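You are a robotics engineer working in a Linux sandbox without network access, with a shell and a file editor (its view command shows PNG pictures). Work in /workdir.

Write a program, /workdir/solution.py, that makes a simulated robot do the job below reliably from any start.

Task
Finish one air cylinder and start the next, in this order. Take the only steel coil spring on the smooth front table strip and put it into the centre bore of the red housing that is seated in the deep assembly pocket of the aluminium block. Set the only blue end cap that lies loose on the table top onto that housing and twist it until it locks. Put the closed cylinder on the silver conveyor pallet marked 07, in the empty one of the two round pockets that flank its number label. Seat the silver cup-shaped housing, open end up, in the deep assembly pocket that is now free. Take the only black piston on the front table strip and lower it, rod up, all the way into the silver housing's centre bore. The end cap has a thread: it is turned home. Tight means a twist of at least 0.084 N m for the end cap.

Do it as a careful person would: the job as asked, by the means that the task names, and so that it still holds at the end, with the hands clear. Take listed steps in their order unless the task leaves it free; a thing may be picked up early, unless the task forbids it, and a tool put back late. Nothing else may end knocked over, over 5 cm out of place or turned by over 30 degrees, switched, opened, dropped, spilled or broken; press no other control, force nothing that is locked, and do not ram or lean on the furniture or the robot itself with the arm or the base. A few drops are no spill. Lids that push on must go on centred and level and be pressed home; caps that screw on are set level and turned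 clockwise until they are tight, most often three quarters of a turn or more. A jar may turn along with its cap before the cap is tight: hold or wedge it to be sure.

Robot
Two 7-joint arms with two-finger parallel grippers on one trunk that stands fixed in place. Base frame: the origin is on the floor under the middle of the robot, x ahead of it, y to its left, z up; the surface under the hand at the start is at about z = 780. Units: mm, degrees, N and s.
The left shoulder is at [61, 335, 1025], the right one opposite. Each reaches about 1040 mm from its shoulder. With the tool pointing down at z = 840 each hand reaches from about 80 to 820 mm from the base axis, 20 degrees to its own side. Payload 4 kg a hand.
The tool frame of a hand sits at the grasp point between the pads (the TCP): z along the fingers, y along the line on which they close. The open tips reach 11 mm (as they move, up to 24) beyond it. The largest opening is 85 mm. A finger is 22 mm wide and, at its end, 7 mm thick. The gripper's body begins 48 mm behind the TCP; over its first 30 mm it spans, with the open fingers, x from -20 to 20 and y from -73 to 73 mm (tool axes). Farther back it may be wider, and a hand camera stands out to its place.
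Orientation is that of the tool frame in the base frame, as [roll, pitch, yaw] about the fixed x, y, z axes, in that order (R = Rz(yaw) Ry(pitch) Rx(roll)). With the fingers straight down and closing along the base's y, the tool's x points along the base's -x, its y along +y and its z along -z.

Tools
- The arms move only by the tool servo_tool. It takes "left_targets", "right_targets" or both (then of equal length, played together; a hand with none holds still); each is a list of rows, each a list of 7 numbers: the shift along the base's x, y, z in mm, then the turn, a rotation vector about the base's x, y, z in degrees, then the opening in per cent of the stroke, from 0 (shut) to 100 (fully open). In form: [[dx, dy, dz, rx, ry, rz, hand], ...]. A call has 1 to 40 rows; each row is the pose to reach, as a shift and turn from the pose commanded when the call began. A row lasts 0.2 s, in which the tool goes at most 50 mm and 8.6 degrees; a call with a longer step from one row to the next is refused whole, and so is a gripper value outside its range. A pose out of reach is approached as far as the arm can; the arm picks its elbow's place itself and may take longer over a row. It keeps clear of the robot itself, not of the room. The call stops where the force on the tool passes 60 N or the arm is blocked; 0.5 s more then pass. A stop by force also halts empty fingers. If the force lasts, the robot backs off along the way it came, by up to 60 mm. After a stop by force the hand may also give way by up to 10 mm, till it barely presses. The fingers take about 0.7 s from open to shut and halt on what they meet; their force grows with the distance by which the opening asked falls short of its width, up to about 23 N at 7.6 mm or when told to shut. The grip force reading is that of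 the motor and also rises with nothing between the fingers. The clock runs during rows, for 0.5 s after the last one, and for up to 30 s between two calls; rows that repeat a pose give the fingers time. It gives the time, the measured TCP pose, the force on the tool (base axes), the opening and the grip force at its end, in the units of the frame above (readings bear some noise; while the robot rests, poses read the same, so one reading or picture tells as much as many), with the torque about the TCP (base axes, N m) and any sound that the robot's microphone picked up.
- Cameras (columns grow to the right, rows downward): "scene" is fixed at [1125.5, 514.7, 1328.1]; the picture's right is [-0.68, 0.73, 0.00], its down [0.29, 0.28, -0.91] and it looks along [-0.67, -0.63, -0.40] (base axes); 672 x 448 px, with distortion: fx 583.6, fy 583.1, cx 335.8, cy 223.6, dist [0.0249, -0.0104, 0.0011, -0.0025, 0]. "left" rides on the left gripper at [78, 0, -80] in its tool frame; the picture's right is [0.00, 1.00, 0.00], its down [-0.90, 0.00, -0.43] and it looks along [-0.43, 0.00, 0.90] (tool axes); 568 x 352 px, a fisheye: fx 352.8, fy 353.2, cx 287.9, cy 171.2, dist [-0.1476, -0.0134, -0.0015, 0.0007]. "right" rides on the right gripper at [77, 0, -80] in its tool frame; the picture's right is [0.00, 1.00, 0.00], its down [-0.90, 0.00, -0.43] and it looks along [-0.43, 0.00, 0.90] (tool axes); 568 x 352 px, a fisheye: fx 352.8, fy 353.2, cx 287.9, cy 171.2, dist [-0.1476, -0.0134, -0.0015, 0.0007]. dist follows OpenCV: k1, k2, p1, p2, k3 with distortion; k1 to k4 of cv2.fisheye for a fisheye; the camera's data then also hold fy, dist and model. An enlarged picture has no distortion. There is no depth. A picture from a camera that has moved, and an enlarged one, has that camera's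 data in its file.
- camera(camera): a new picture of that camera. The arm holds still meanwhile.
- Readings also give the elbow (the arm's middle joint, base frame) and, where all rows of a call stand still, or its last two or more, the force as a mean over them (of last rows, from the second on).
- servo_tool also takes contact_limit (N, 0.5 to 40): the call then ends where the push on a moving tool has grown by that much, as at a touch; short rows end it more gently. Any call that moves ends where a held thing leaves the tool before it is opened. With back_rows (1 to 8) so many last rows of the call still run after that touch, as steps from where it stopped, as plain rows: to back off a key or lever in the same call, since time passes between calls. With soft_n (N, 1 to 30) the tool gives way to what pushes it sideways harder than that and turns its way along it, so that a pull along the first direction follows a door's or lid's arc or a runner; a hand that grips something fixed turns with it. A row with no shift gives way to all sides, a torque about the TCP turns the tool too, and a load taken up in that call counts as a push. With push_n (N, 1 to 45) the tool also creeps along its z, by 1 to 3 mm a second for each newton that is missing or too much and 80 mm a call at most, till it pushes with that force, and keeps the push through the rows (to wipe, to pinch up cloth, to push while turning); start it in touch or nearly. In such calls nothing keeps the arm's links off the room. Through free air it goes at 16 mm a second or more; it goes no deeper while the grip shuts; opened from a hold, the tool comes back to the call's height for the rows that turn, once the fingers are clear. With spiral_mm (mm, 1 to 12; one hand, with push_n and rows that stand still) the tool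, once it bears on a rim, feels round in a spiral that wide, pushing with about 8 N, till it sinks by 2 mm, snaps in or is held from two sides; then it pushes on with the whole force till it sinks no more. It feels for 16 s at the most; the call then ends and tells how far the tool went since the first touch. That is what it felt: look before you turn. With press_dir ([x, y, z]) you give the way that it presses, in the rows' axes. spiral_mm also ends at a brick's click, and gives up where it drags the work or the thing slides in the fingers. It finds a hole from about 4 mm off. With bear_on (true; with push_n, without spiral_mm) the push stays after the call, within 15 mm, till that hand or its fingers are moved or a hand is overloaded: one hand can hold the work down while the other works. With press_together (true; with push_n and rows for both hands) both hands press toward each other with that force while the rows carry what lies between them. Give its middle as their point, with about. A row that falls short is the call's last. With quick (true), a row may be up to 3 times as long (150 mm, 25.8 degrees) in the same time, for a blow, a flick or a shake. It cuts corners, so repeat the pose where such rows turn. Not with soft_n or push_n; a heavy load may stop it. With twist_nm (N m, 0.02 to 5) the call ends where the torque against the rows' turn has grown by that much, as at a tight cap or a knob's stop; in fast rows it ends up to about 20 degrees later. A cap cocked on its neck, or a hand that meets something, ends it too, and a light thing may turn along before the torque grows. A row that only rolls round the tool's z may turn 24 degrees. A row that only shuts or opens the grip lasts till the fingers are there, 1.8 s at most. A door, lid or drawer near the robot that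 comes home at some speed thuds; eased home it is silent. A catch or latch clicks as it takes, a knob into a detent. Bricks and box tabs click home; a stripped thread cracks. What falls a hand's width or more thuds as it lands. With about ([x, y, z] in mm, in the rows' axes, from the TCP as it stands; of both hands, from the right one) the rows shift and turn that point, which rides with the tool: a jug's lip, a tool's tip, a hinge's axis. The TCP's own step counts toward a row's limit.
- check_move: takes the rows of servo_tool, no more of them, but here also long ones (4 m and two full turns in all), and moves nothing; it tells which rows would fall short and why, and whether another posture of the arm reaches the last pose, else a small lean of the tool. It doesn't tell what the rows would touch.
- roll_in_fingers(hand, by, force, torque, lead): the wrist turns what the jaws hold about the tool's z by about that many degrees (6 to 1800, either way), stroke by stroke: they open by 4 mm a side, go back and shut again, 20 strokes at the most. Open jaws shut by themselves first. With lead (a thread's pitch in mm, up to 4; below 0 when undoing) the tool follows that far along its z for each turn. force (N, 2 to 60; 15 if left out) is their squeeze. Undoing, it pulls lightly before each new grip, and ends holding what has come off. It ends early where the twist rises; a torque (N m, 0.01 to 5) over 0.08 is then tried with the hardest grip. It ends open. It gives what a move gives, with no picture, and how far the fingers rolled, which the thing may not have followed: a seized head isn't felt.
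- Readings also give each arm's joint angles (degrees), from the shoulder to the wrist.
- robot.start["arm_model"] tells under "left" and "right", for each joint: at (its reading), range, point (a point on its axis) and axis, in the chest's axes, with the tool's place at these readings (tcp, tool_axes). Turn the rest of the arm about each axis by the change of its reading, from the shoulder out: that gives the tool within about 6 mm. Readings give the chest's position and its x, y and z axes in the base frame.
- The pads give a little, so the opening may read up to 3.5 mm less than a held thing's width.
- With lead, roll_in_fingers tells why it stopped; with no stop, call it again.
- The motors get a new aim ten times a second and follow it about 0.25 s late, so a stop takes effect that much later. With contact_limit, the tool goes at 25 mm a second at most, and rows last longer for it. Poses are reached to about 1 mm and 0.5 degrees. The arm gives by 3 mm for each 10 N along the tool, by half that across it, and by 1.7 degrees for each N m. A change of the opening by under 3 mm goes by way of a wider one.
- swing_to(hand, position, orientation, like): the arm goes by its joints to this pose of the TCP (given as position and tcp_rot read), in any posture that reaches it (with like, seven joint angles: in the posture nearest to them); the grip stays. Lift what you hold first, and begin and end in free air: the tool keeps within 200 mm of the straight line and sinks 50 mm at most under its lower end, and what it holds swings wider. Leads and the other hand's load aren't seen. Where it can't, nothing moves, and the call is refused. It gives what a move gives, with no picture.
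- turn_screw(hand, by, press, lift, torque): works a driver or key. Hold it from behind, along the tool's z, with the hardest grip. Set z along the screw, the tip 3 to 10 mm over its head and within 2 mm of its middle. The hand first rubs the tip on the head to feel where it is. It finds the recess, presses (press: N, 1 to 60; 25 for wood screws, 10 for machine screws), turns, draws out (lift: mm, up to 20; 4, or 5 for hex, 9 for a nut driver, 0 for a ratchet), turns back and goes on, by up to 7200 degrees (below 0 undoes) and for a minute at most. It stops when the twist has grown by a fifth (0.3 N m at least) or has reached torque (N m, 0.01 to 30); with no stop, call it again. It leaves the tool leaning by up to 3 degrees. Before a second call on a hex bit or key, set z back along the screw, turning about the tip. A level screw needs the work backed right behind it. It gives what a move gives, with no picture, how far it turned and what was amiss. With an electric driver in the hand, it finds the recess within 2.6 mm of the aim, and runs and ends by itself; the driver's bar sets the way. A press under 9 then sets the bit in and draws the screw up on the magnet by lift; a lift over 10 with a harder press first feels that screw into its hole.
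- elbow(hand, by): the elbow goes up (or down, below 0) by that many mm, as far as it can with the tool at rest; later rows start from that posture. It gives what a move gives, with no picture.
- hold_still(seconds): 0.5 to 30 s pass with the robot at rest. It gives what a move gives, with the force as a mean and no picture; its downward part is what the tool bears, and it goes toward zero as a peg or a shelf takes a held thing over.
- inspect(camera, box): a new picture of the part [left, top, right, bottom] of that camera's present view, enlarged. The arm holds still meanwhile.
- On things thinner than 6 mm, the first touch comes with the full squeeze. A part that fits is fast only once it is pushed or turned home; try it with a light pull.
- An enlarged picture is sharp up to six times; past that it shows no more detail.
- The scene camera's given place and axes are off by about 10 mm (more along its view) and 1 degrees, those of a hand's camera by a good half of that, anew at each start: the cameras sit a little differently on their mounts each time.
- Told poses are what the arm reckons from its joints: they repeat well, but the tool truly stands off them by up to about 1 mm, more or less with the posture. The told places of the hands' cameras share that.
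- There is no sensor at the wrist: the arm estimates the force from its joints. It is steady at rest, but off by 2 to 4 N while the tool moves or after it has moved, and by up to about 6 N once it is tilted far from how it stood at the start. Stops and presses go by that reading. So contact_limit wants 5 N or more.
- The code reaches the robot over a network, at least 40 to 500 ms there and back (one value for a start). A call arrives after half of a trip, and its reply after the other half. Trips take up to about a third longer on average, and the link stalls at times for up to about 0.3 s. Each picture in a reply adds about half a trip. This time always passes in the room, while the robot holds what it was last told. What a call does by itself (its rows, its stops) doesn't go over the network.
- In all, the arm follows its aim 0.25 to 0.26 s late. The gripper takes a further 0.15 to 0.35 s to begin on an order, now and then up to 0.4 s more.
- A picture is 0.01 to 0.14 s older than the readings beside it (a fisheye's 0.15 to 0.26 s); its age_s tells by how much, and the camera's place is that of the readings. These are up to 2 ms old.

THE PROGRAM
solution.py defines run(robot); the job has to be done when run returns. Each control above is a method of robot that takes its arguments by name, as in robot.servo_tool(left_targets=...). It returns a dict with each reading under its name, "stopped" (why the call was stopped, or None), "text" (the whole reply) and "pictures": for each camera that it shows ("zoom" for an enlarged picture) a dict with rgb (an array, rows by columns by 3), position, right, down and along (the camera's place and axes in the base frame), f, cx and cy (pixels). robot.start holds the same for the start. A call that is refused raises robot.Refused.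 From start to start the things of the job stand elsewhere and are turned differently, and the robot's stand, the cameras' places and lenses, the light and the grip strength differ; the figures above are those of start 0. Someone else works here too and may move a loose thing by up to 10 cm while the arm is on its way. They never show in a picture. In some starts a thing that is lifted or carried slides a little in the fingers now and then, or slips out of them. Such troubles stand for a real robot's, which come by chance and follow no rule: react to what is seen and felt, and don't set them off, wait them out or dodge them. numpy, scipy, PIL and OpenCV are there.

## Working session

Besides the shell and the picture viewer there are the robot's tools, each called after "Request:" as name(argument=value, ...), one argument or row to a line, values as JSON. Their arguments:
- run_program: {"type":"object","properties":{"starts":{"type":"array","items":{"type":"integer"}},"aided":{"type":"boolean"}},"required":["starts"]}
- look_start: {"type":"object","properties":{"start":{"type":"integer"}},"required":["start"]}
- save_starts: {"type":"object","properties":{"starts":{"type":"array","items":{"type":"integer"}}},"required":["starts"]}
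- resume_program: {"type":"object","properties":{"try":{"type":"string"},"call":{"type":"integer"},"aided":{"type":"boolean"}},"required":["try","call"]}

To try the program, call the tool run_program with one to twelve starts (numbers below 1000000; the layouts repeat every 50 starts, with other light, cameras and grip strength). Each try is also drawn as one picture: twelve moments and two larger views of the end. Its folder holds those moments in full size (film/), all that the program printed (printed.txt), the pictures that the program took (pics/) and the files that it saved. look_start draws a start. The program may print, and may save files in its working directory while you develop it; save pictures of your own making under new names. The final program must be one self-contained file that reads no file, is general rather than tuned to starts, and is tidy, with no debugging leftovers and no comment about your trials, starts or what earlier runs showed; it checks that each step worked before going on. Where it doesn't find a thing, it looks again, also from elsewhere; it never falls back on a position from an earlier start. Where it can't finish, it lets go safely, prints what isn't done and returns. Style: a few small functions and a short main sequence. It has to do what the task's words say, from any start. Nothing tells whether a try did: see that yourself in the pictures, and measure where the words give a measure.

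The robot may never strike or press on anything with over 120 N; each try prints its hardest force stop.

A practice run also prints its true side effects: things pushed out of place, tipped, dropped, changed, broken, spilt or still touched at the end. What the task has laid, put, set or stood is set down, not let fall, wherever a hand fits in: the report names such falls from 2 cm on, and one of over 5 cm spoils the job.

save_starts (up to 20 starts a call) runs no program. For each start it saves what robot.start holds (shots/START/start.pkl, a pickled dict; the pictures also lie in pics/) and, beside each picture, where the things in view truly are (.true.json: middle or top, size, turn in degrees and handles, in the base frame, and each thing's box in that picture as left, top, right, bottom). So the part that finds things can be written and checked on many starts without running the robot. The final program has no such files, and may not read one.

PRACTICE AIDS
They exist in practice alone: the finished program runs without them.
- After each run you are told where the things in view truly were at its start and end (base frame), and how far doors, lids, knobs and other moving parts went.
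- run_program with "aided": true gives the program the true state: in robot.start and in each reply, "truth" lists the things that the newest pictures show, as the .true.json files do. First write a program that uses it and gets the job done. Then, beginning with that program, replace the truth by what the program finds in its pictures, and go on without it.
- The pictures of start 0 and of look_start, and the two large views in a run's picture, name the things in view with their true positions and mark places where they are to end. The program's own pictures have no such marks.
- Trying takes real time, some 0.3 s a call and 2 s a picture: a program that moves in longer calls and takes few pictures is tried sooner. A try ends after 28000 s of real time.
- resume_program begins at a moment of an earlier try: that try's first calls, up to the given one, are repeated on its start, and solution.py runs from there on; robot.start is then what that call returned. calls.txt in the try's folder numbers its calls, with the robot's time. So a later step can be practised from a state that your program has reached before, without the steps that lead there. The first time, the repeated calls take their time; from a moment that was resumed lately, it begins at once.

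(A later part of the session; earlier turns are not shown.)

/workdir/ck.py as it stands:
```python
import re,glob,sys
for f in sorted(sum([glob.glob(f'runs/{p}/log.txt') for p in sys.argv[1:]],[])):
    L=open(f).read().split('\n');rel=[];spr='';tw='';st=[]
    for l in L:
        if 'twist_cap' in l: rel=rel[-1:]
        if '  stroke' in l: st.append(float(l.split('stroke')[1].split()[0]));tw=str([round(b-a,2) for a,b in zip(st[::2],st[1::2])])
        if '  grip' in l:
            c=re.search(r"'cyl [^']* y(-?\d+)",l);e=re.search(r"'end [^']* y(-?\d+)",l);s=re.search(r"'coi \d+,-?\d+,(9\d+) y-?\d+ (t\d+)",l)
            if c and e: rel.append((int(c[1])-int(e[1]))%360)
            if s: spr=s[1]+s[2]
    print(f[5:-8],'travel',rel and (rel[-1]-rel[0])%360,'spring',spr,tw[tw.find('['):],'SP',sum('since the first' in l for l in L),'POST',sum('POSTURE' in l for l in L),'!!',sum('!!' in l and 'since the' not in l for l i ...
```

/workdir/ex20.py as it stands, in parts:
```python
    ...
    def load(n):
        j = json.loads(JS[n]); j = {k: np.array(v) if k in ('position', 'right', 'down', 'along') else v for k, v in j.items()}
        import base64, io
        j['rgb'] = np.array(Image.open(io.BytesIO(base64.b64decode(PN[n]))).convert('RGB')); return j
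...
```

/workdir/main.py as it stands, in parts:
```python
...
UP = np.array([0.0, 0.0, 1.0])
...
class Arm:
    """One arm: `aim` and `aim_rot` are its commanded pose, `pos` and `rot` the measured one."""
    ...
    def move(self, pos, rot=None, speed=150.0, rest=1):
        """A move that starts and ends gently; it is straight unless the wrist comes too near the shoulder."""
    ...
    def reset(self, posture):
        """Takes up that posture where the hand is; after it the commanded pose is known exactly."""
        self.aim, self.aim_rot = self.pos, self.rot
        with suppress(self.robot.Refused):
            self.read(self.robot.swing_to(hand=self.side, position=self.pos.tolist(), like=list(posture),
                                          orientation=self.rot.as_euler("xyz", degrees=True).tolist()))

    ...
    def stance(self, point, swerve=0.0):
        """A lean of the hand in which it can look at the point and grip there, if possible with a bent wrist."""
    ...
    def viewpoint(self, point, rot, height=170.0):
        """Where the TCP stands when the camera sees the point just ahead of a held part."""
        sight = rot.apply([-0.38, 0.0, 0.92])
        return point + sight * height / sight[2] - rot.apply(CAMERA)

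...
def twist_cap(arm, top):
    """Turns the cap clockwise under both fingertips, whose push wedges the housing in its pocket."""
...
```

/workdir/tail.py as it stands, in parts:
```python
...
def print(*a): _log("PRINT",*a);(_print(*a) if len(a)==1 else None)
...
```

View /workdir/runs/072_start900134/film.png

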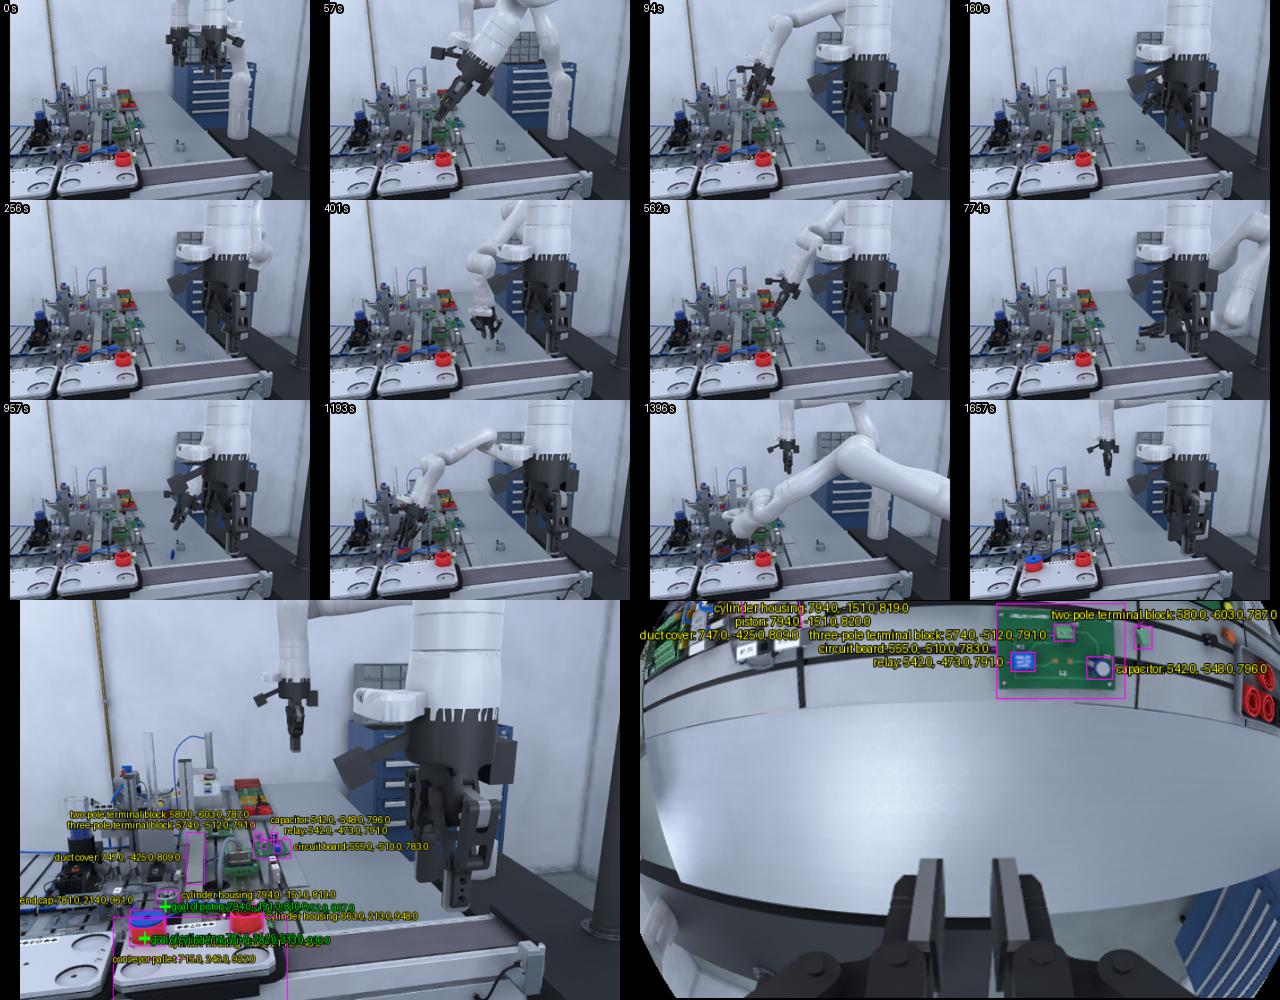

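```bash
cd /workdir && cat tail.py; ls *.py | tr '\n' ' '; python3 - <<'E'
import glob,re
for d in sorted(glob.glob('runs/072_*')):
    L=[l.split() for l in open(d+'/calls.txt')]
    # long runs of servo_tool calls = twisting
    runs=[];s=None
    for i,l in enumerate(L):
        if l[3]=='servo_tool':
            if s is None: s=i
        else:
            if s is not None and i-s>26: runs.append((s+1,i,L[s][1],L[i][1]))
            s=None
    print(d,runs)
E
ls runs/072_start900134/pics | tail -60 | tr '\n' ' '
```

```text
# ======== debug hooks
import pickle, traceback
np.set_printoptions(suppress=True, linewidth=200, legacy='1.25')
_LOG=[];_FITS=[];_S={'n':0,'pic':0}
def _log(*a): _LOG.append(f"[{_S['n']} t{_S.get('t',0):.0f}] "+' '.join(str(x) for x in a))
def _nm(shape): return next((k for k,v in globals().items() if v is shape and k.isupper()),shape.tone)
_print=print
def print(*a): _log("PRINT",*a);(_print(*a) if len(a)==1 else None)
_fit=fit_rings
def fit_rings(view,shape,guess,*a,**k):
    f=_fit(view,shape,guess,*a,**k);st=[s.name for s in traceback.extract_stack() if not s.name.startswith(('_','<'))][-3:-1]
    _log('  fit#%d'%len(_FITS),'/'.join(st),_nm(shape),'pic',_S['pic'],f.centre.round(1),'d',(f.centre-guess).round(1),'q %.2f'%f.quality)
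    _FITS.append(dict(data={k:v for k,v in view.data.items() if k!='rgb'},pic=_S['pic'],mount=view.mount,shape=_nm(shape),guess=guess,a=a,k=k,fit=tuple(f),by=st,truth=_S.get('truth')));return f
_vi=View.__init__
def _v(self,data,mount): _vi(self,data,mount);self.mount=mount
View.__init__=_v
def _near(p,r=60):
    return ['%s %d,%d,%d y%d t%d'%(t['name'][:3],*t['centre'],t['yaw'],t['tilt']) for t in _S.get('truth') or [] if 'centre' in t and 'tilt' in t and t['name'] in('coil spring','end cap','cylinder housing','piston') and norm((np.array(t['centre'])-p)[:2])<r]
def _wrap(name):
    f=getattr(Arm,name)
    def _w(self,*a,**k):
        r=f(self,*a,**k);_log('   ',name,a if name!='settle' else (self.pos-a[0]).round(1),'' if r is None else r,'pos',self.pos,'err',(self.pos-self.aim).round(1),'F',self.force,'w',self.width,_near(self.pos,30) if name!='settle' else '');return r
    setattr(Arm,name,_w)
for _n in('lower','grip'): _wrap(_n)
_NM={'spring':'coil spring','end cap':'end cap','piston':'piston'}
def _true(part,p):
    c=[t for t in _S.get('truth') or [] if t['name']==_NM.get(part.name,'cylinder housing')]
    return min(c,key=lambda t:norm(np.array(t['centre'])-p)) if c else None
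_POSES=[];_NEW=[]
def _wrapf(name):
    f=globals()[name]
    def _w(*a,**k):
        if name not in('fit_pose','new_places','reach_round'): _log(name,*[x.name for x in a if isinstance(x,Part)],*[x.side for x in a if isinstance(x,Arm)])
        r=f(*a,**k)
        if name=='triangulate': _log('  mount',a[0].arm.mount.round(2),r.centre.round(1))
        if name=='carry':
            A=a[2].arm;c=A.pos+A.rot.apply(a[1])-(a[0].height/2+2.15*(a[0] is CYLINDER))*UP;t=_true(a[0],c)
            if t: _log('  slide',a[0].name,(t['centre']-c).round(1),'tilt',t['tilt'])
        if name=='reach_round': _log('  reach_round',r.pos.round(1),r.rot.as_euler('xyz',degrees=True).round(),a[0].pos)
        if name=='fit_pose':
            t=_true(a[1],r.centre);_log('  pose#%d'%len(_POSES),r.centre.round(1),'tilt %.0f head %.0f score %.1f q %.2f'%(np.degrees(np.arccos(r.axis[2])),heading_of(r.axis),r.score,r.quality),t and (t['centre'],t['tilt']))
            _POSES.append(dict(views=[(v.data,v.mount) for v in a[0]],part=a[1].name,guess=a[2],truth=t))
        if name=='new_places':
            _log('  new',[(round(float(x),2),p.round()) for x,p in r[:4]]);_NEW.append(([(v.data,v.mount) for v in a[0]],[(v.data,v.mount) for v in a[1]],a[2],a[3].name))
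        return r
    globals()[name]=_w
for _n in('find_mount','triangulate','search','find_red_housing','find_pallet_pocket','pick','carry','insert','twist_cap','recover','stand_up','fit_pose','new_places','reach_round','withdraw','look_over'):
    if _n in globals(): _wrapf(_n)
class _Robot:
    def __init__(s,r): s.r=r;s.start=r.start;s.Refused=r.Refused
    def __getattr__(s,n):
        def _c(**k):
            r=getattr(s.r,n)(**k);_S['n']+=1;_S['t']=r.get('time_s',_S.get('t',0))
            if r.get('pictures'): _S['pic']=_S['n']
            for sd in('left','right'):
                j=r.get(sd+'_joint angles')
                if j and (j[5]<-5 or j[1]<3 or abs(j[4])>110 or r[sd+'_elbow'][2]<1100) and _S.get('w'+sd,-99)<_S['n']-25: _S['w'+sd]=_S['n'];_log('  POSTURE',sd,np.round(j),r[sd+'_position'],r[sd+'_tcp_rot'])
            if r.get('truth'): _S['truth']=r['truth']
            x=[l for l in r['text'].split('\n') if not l.startswith(('left_','right_','chest','time'))]
            if n=='servo_tool' and (r['stopped'] or 'spiral_mm' in k or any(w in r['text'] for w in('sound','reach','thud','click'))): _log('  !!',[l[:90] for l in x if 'joints allow' not in l],r['left_position'],r['right_position'],np.round(r['right_joint angles']) if 'reach' in r['text'] else '')
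            return r
        return _c
_run=run
def run(robot):
    robot=_Robot(robot)
    try: _run(robot)
    except Exception as e: _log(traceback.format_exc());print(repr(e)[:90])
    open('log.txt','w').write('\n'.join(_LOG)+'\n');pickle.dump(_FITS,open('fits.pkl','wb'))
    if _POSES or _NEW: pickle.dump((_POSES,_NEW),open('poses.pkl','wb'))

_stroke=stroke
def stroke(arm,centre):
    p0=arm.pos.copy();F0=arm.force.copy();a0=arm.aim.copy()
    r=_stroke(arm,centre)
    tip=lambda p,rot:p+rot.apply([-11.0,0,tip_reach(28.0)])
    _log('  stroke %.2f'%r,'start err',(p0-a0).round(1),'F',F0,'end tip',tip(arm.pos,arm.rot).round(1),'F',arm.force,'M',arm.moment,'w',arm.width,_near(arm.pos,40))
    return r
base.py cal.py ck.py cr.py dbg.py drops.py e1.py e10.py e11.py e12.py e2.py e3.py e4.py e5.py e6.py e7.py e8.py e9.py ed.py ex1.py ex10.py ex11.py ex12.py ex13.py ex14.py ex15.py ex16.py ex17.py ex18.py ex19.py ex2.py ex20.py ex20d.py ex21.py ex3.py ex4.py ex5.py ex6.py ex7.py ex8.py ex9.py exc.py fq.py fz.py go.py hm.py ld.py lib.py lst.py lst2.py main.py main_v1.py main_v2.py main_v3.py main_v4.py main_v5.py main_v6.py main_v7.py main_v8.py main_v9.py mont.py nv.py ov.py pk.py solution.py st.py t1.py t10.py t11.py t12.py t13.py t14.py t15.py t16.py t2.py t3.py t4.py t5.py t6.py t7.py t8.py t9.py tail.py tw.py tw2.py tw3.py runs/072_start103 [(173, 320, '342.3', '534.2')]
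runs/072_start249 [(169, 316, '260.3', '415.8')]
runs/072_start412937 [(246, 393, '392.4', '548.2')]
runs/072_start5016 [(173, 320, '285.1', '444.4')]
runs/072_start5028 [(172, 316, '307.4', '479.4')]
runs/072_start5042 [(170, 302, '278.5', '431.9'), (314, 461, '453.4', '620.3')]
runs/072_start5046 [(173, 320, '297.8', '456.5')]
runs/072_start5071 [(172, 319, '339.4', '532.7')]
runs/072_start66009 [(179, 326, '300.3', '464.5')]
runs/072_start731205 [(182, 328, '312.6', '487.2')]
runs/072_start88413 [(233, 380, '351.8', '507.0')]
runs/072_start900134 [(393, 424, '710.4', '792.6'), (600, 747, '1141.9', '1310.0')]
884_right.json 884_right.png 886_right.json 886_right.png 889_right.json 889_right.png 892_right.json 892_right.png 895_right.json 895_right.png 899_right.json 899_right.png 902_right.json 902_right.png 905_right.json 905_right.png 909_right.json 909_right.png 913_right.json 913_right.png 917_right.json 917_right.png 918_zoom.json 918_zoom.png 920_zoom.json 920_zoom.png 928_zoom.json 928_zoom.png 937_zoom.json 937_zoom.png 942_right.json 942_right.png 944_right.json 944_right.png 947_right.json 947_right.png 950_right.json 950_right.png 953_right.json 953_right.png 956_right.json 956_right.png 959_right.json 959_right.png 962_right.json 962_right.png 966_right.json 966_right.png 970_right.json 970_right.png 974_right.json 974_right.png 975_zoom.json 975_zoom.png 977_zoom.json 977_zoom.png 985_zoom.json 985_zoom.png 999_zoom.json 999_zoom.png 
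```

```bash
cd /workdir && cat > sheet72.py <<'E'
import glob,re,os,cv2,numpy as np
rows=[]
for d in sorted(glob.glob('runs/072_*')):
    L=[l.split() for l in open(d+'/calls.txt')]
    calls=[int(l[0]) for l in L if l[3] in('camera','inspect')]
    pics=sorted([p for p in glob.glob(d+'/pics/*.png') if not os.path.basename(p).startswith('000')],key=lambda p:int(os.path.basename(p).split('_')[0]))
    s=None;runs=[]
    for i,l in enumerate(L):
        if l[3]=='servo_tool':
            if s is None: s=i
        else:
            if s is not None and i-s>100: runs.append((s+1,i))
            s=None
    print(d,len(calls),len(pics),runs)
    k=max(i for i,c in enumerate(calls) if c<runs[0][0])
    k2=min(i for i,c in enumerate(calls) if c>runs[-1][1])
    import json
    left=[i for i,p in enumerate(pics) if 'zoom' in p and json.load(open(p[:-4]+'.json'))['position'][1]>100]
    ims=[cv2.resize(cv2.imread(pics[i]),(160,160),interpolation=cv2.INTER_AREA) for i in (k-1,k2,left[-1],len(pics)-1)]
    im=np.hstack(ims);cv2.putText(im,d.split('start')[1],(3,16),0,0.55,(0,255,255),2);rows.append(im)
cv2.imwrite('sheet72.png',np.vstack([np.hstack(rows[i:i+2]) for i in range(0,12,2)]))
E
python3 sheet72.py
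cat > ex22.py <<'E'

def run(robot):
    def show(tag, reply):
        print(tag, [(t['name'], np.round(t['centre']).tolist(), t['yaw'], t['tilt']) for t in reply.get('truth') or []
                    if t['name'] in ('end cap', 'cylinder housing', 'coil spring') and 'centre' in t and t['centre'][0] > 750])
    show('now', robot.camera(camera='right'))
E
cat main.py ex22.py > solution.py
```

```text
runs/072_start103 103 103 [(173, 320)]
runs/072_start249 119 119 [(169, 316)]
runs/072_start412937 129 129 [(246, 393)]
runs/072_start5016 203 203 [(173, 320)]
runs/072_start5028 103 103 [(172, 316)]
runs/072_start5042 104 104 [(170, 302), (314, 461)]
runs/072_start5046 103 103 [(173, 320)]
runs/072_start5071 103 103 [(172, 319)]
runs/072_start66009 107 107 [(179, 326)]
runs/072_start731205 109 109 [(182, 328)]
runs/072_start88413 124 124 [(233, 380)]
runs/072_start900134 218 218 [(600, 747)]
```

View /workdir/sheet72.png

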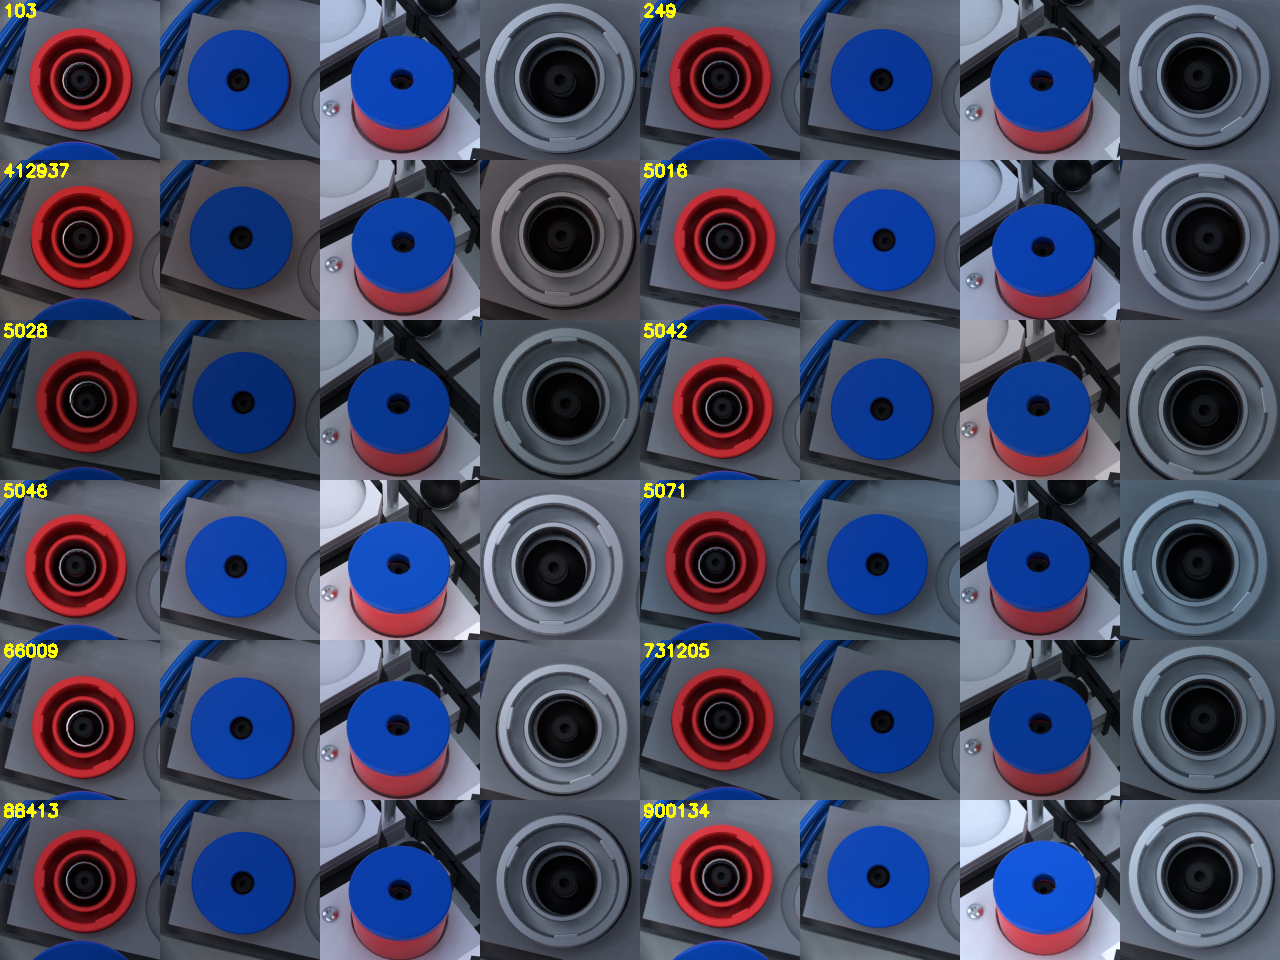

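Request:
resume_program(
  try="072_start900134",
  call=599,
  aided=true,
)

```text
start 900134: the program ran to its end; ended at 1140 s after 1 calls; force stops 0; side effects: none; picture: runs/073_start900134/film.png
truly, at the start (base frame, mm): coil spring middle [405.0, -50.0, 788.0], turned -90.0 degrees; housing in block top [794.0, -152.0, 810.0], turned -90.0 degrees; cylinder housing middle [794.0, -152.0, 819.0], turned -40.0 degrees; rear right pocket of pallet seven top [782.0, 213.0, 936.0], turned -90.0 degrees; cylinder housing middle [405.0, -162.0, 792.0], turned 127.0 degrees; deep assembly pocket top [794.0, -152.0, 807.0], turned -90.0 degrees; piston middle [403.0, -215.0, 790.0], turned 149.0 degrees; housing silver top [405.0, -162.0, 783.0], turned 16.0 degrees; cylinder housing middle [663.0, 213.0, 948.0], turned -35.0 degrees; relay middle [542.0, -473.0, 791.0], turned -87.0 degrees; conveyor pallet middle [715.0, 246.0, 922.0], turned -90.0 degrees
truly, at the end (base frame, mm): coil spring middle [795.0, -153.0, 822.0], turned 106.0 degrees; housing in block top [795.0, -153.0, 810.0], turned -86.0 degrees; cylinder housing middle [795.0, -153.0, 819.0], turned -36.0 degrees; rear right pocket of pallet seven top [782.0, 213.0, 936.0], turned -90.0 degrees; cylinder housing middle [405.0, -162.0, 792.0], turned 127.0 degrees; deep assembly pocket top [794.0, -152.0, 807.0], turned -90.0 degrees; piston middle [403.0, -215.0, 790.0], turned 149.0 degrees; housing silver top [405.0, -162.0, 783.0], turned 16.0 degrees; end cap middle [795.0, -153.0, 832.0], turned 117.0 degrees; piston middle [795.0, -153.0, 820.0], turned -86.0 degrees; duct cover middle [747.0, -74.0, 809.0], turned -90.0 degrees; coil spring middle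 [834.0, -332.0, 806.0], turned -90.0 degrees; spring slide middle [834.0, -375.0, 796.0], slid to 0.0 (shut 0.0, open 80.0); duct cover middle [747.0, -425.0, 809.0], turned -90.0 degrees; cylinder housing middle [663.0, 213.0, 948.0], turned -35.0 degrees; plate clamp knob middle [903.0, 86.0, 793.0], turned to 0.0 degrees (shut 0.0, open 360.0)
truly, parts that move: conveyor clamp knob turns from 0 (shut) to 360 (open) degrees: 0 at the start, 0 to 0 on the way, 0 at the end; spring slide slides from 0 (shut) to 80 (open) mm: 0 at the start, 0 to 0 on the way, 0 at the end; plate clamp knob turns from 0 (shut) to 360 (open) degrees: 0 at the start, 0 to 0 on the way, 0 at the end
now [('coil spring', [795.0, -153.0, 822.0], 106.0, 180), ('cylinder housing', [795.0, -153.0, 819.0], -36.0, 0), ('end cap', [795.0, -153.0, 832.0], 117.0, 0), ('coil spring', [834.0, -332.0, 806.0], -90.0, 0)]
```

```bash
cd /workdir && python3 ck.py '061*' && cat > ex22.py <<'E'

def run(robot):
    def show(tag):
        reply = robot.camera(camera='right')
        print(tag, [(t['name'], np.round(t['centre']).tolist(), t['yaw'], t['tilt']) for t in reply.get('truth') or []
                    if t['name'] in ('end cap', 'cylinder housing') and 'centre' in t and t['centre'][0] > 750])
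        return next(np.array(t['centre'], float) for t in reply['truth'] if t['name'] == 'end cap')
    left, right = Arm(robot, "left", 50.0), Arm(robot, "right", 25.0)
    left.other, right.other = right, left
    left.parked = True
    right.opening = 56.0
    right.reset(right.joints)
    top = show('before') + 4 * UP
    plain = stroke
    def logged(arm, centre):
        value = plain(arm, centre)
        print('stroke %.3f' % value)
        return value
    globals()['stroke'] = logged
    twist_cap(right, top)
    right.move(right.viewpoint(top, right.stance(top)), right.stance(top))
    show('after')
E
cat main.py ex22.py > solution.py
```

```text
061_start67 travel 59 spring 951t0 [-0.02, 0.11, 0.1, 0.05, 0.06, 0.11, 0.13] SP 0 POST 2 !! 1
061_start68 travel 60 spring 951t0 [0.0, 0.18, 0.17, 0.1, 0.08] SP 0 POST 2 !! 4
061_start69 travel 60 spring 951t0 [-0.01, 0.14, 0.13, 0.12, 0.1] SP 0 POST 2 !! 2
061_start70 travel 60 spring 951t0 [0.01, 0.12, 0.17, 0.16, 0.14] SP 1 POST 2 !! 4
061_start71 travel 59 spring 951t0 [0.08, 0.14, 0.14, 0.1, 0.17] SP 1 POST 1 !! 5
061_start72 travel 61 spring 951t180 [0.05, 0.17, 0.08, 0.16, 0.15] SP 1 POST 1 !! 6
061_start73 travel 59 spring 951t0 [0.04, 0.14, 0.17, 0.2, 0.13] SP 2 POST 1 !! 4
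061_start74 travel 60 spring  [0.03, 0.18, 0.15, 0.13, 0.11] SP 0 POST 1 !! 4
061_start75 travel 61 spring 951t0 [0.01, 0.11, 0.11, 0.08, 0.15] SP 1 POST 2 !! 3
061_start76 travel 58 spring 951t0 [0.03, 0.15, 0.18, 0.14, 0.11] SP 1 POST 2 !! 3
061_start77 travel 60 spring 951t0 [0.12, 0.13, 0.14, 0.14, 0.14] SP 2 POST 3 !! 6
061_start78 travel 60 spring 951t0 [-0.02, 0.19, 0.12, 0.16, 0.19] SP 1 POST 2 !! 5
```

Request:
resume_program(
  try="072_start900134",
  call=748,
  aided=true,
)

```text
start 900134: the program ran to its end; ended at 1486 s after 153 calls; force stops 0; side effects: none; picture: runs/074_start900134/film.png
truly, at the start (base frame, mm): coil spring middle [405.0, -50.0, 788.0], turned -90.0 degrees; housing in block top [794.0, -152.0, 810.0], turned -90.0 degrees; cylinder housing middle [794.0, -152.0, 819.0], turned -40.0 degrees; rear right pocket of pallet seven top [782.0, 213.0, 936.0], turned -90.0 degrees; cylinder housing middle [405.0, -162.0, 792.0], turned 127.0 degrees; deep assembly pocket top [794.0, -152.0, 807.0], turned -90.0 degrees; piston middle [403.0, -215.0, 790.0], turned 149.0 degrees; housing silver top [405.0, -162.0, 783.0], turned 16.0 degrees; cylinder housing middle [663.0, 213.0, 948.0], turned -35.0 degrees; relay middle [542.0, -473.0, 791.0], turned -87.0 degrees; conveyor pallet middle [715.0, 246.0, 922.0], turned -90.0 degrees
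truly, at the end (base frame, mm): housing in block top [794.0, -151.0, 810.0], turned 111.0 degrees; cylinder housing middle [794.0, -151.0, 819.0], turned 161.0 degrees; rear right pocket of pallet seven top [782.0, 213.0, 936.0], turned -90.0 degrees; cylinder housing middle [405.0, -162.0, 792.0], turned 127.0 degrees; deep assembly pocket top [794.0, -152.0, 807.0], turned -90.0 degrees; piston middle [403.0, -215.0, 790.0], turned 149.0 degrees; housing silver top [405.0, -162.0, 783.0], turned 16.0 degrees; end cap middle [794.0, -151.0, 832.0], turned -106.0 degrees; piston middle [794.0, -152.0, 820.0], turned 111.0 degrees; duct cover middle [747.0, -74.0, 809.0], turned -90.0 degrees; coil spring middle [834.0, -332.0, 806.0], turned -90.0 degrees; spring slide middle [834.0, -375.0, 796.0], slid to 0.0 (shut 0.0, open 80.0); duct cover middle [747.0, -425.0, 809.0], turned -90.0 degrees; cylinder housing middle [663.0, 213.0, 948.0], turned -35.0 degrees; round inductor middle [998.0, -343.0, 828.0], turned -70.0 degrees; conveyor pallet middle [715.0, 246.0, 922.0], turned -90.0 degrees
truly, parts that move: spring slide slides from 0 (shut) to 80 (open) mm: 0 at the start, 0 to 0 on the way, 0 at the end; conveyor clamp knob turns from 0 (shut) to 360 (open) degrees: 0 at the start, 0 to 0 on the way, 0 at the end
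before [('cylinder housing', [794.0, -152.0, 819.0], 92.0, 0), ('end cap', [794.0, -152.0, 832.0], -175.0, 0)]
stroke 0.086
stroke 0.135
stroke 0.065
stroke 0.255
stroke 0.062
stroke 0.201
stroke 0.060
stroke 0.211
stroke 0.074
stroke 0.229
after [('cylinder housing', [794.0, -151.0, 819.0], 161.0, 0), ('end cap', [794.0, -151.0, 832.0], -106.0, 0)]
```

```bash
cd /workdir && cp main.py solution.py && cmp solution.py runs/072_start900134/solution.py && echo identical && python3 -m py_compile solution.py && grep -n "truth\|open(\|pickle\|imwrite" solution.py; tail -14 solution.py; cat runs/072_*/printed.txt | sed 's/row [0-9]*//' | sort | uniq -c
```

```text
identical


def run(robot):
    steps = ["spring into the red housing", "end cap on and tight", "cylinder onto pallet 07",
             "silver housing into the block", "piston into the silver housing"]
    left, right = Arm(robot, "left", 50.0), Arm(robot, "right", 25.0)
    left.other, right.other = right, left
    try:
        for _ in assemble(left, right):
            steps.pop(0)
    except (Failed, robot.Refused) as reason:
        print(f"Stopped: {reason}. Not done: {'; '.join(steps)}.")
    withdraw(left)
    withdraw(right)
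      1 Trying again: stopped in  (left hand): the held thing left the tool.
      5 Trying again: stopped in  (right hand): the held thing left the tool.
      3 Trying again: the fingers missed the spring.
      1 Trying again: the fingertips have slipped off the end cap.
```

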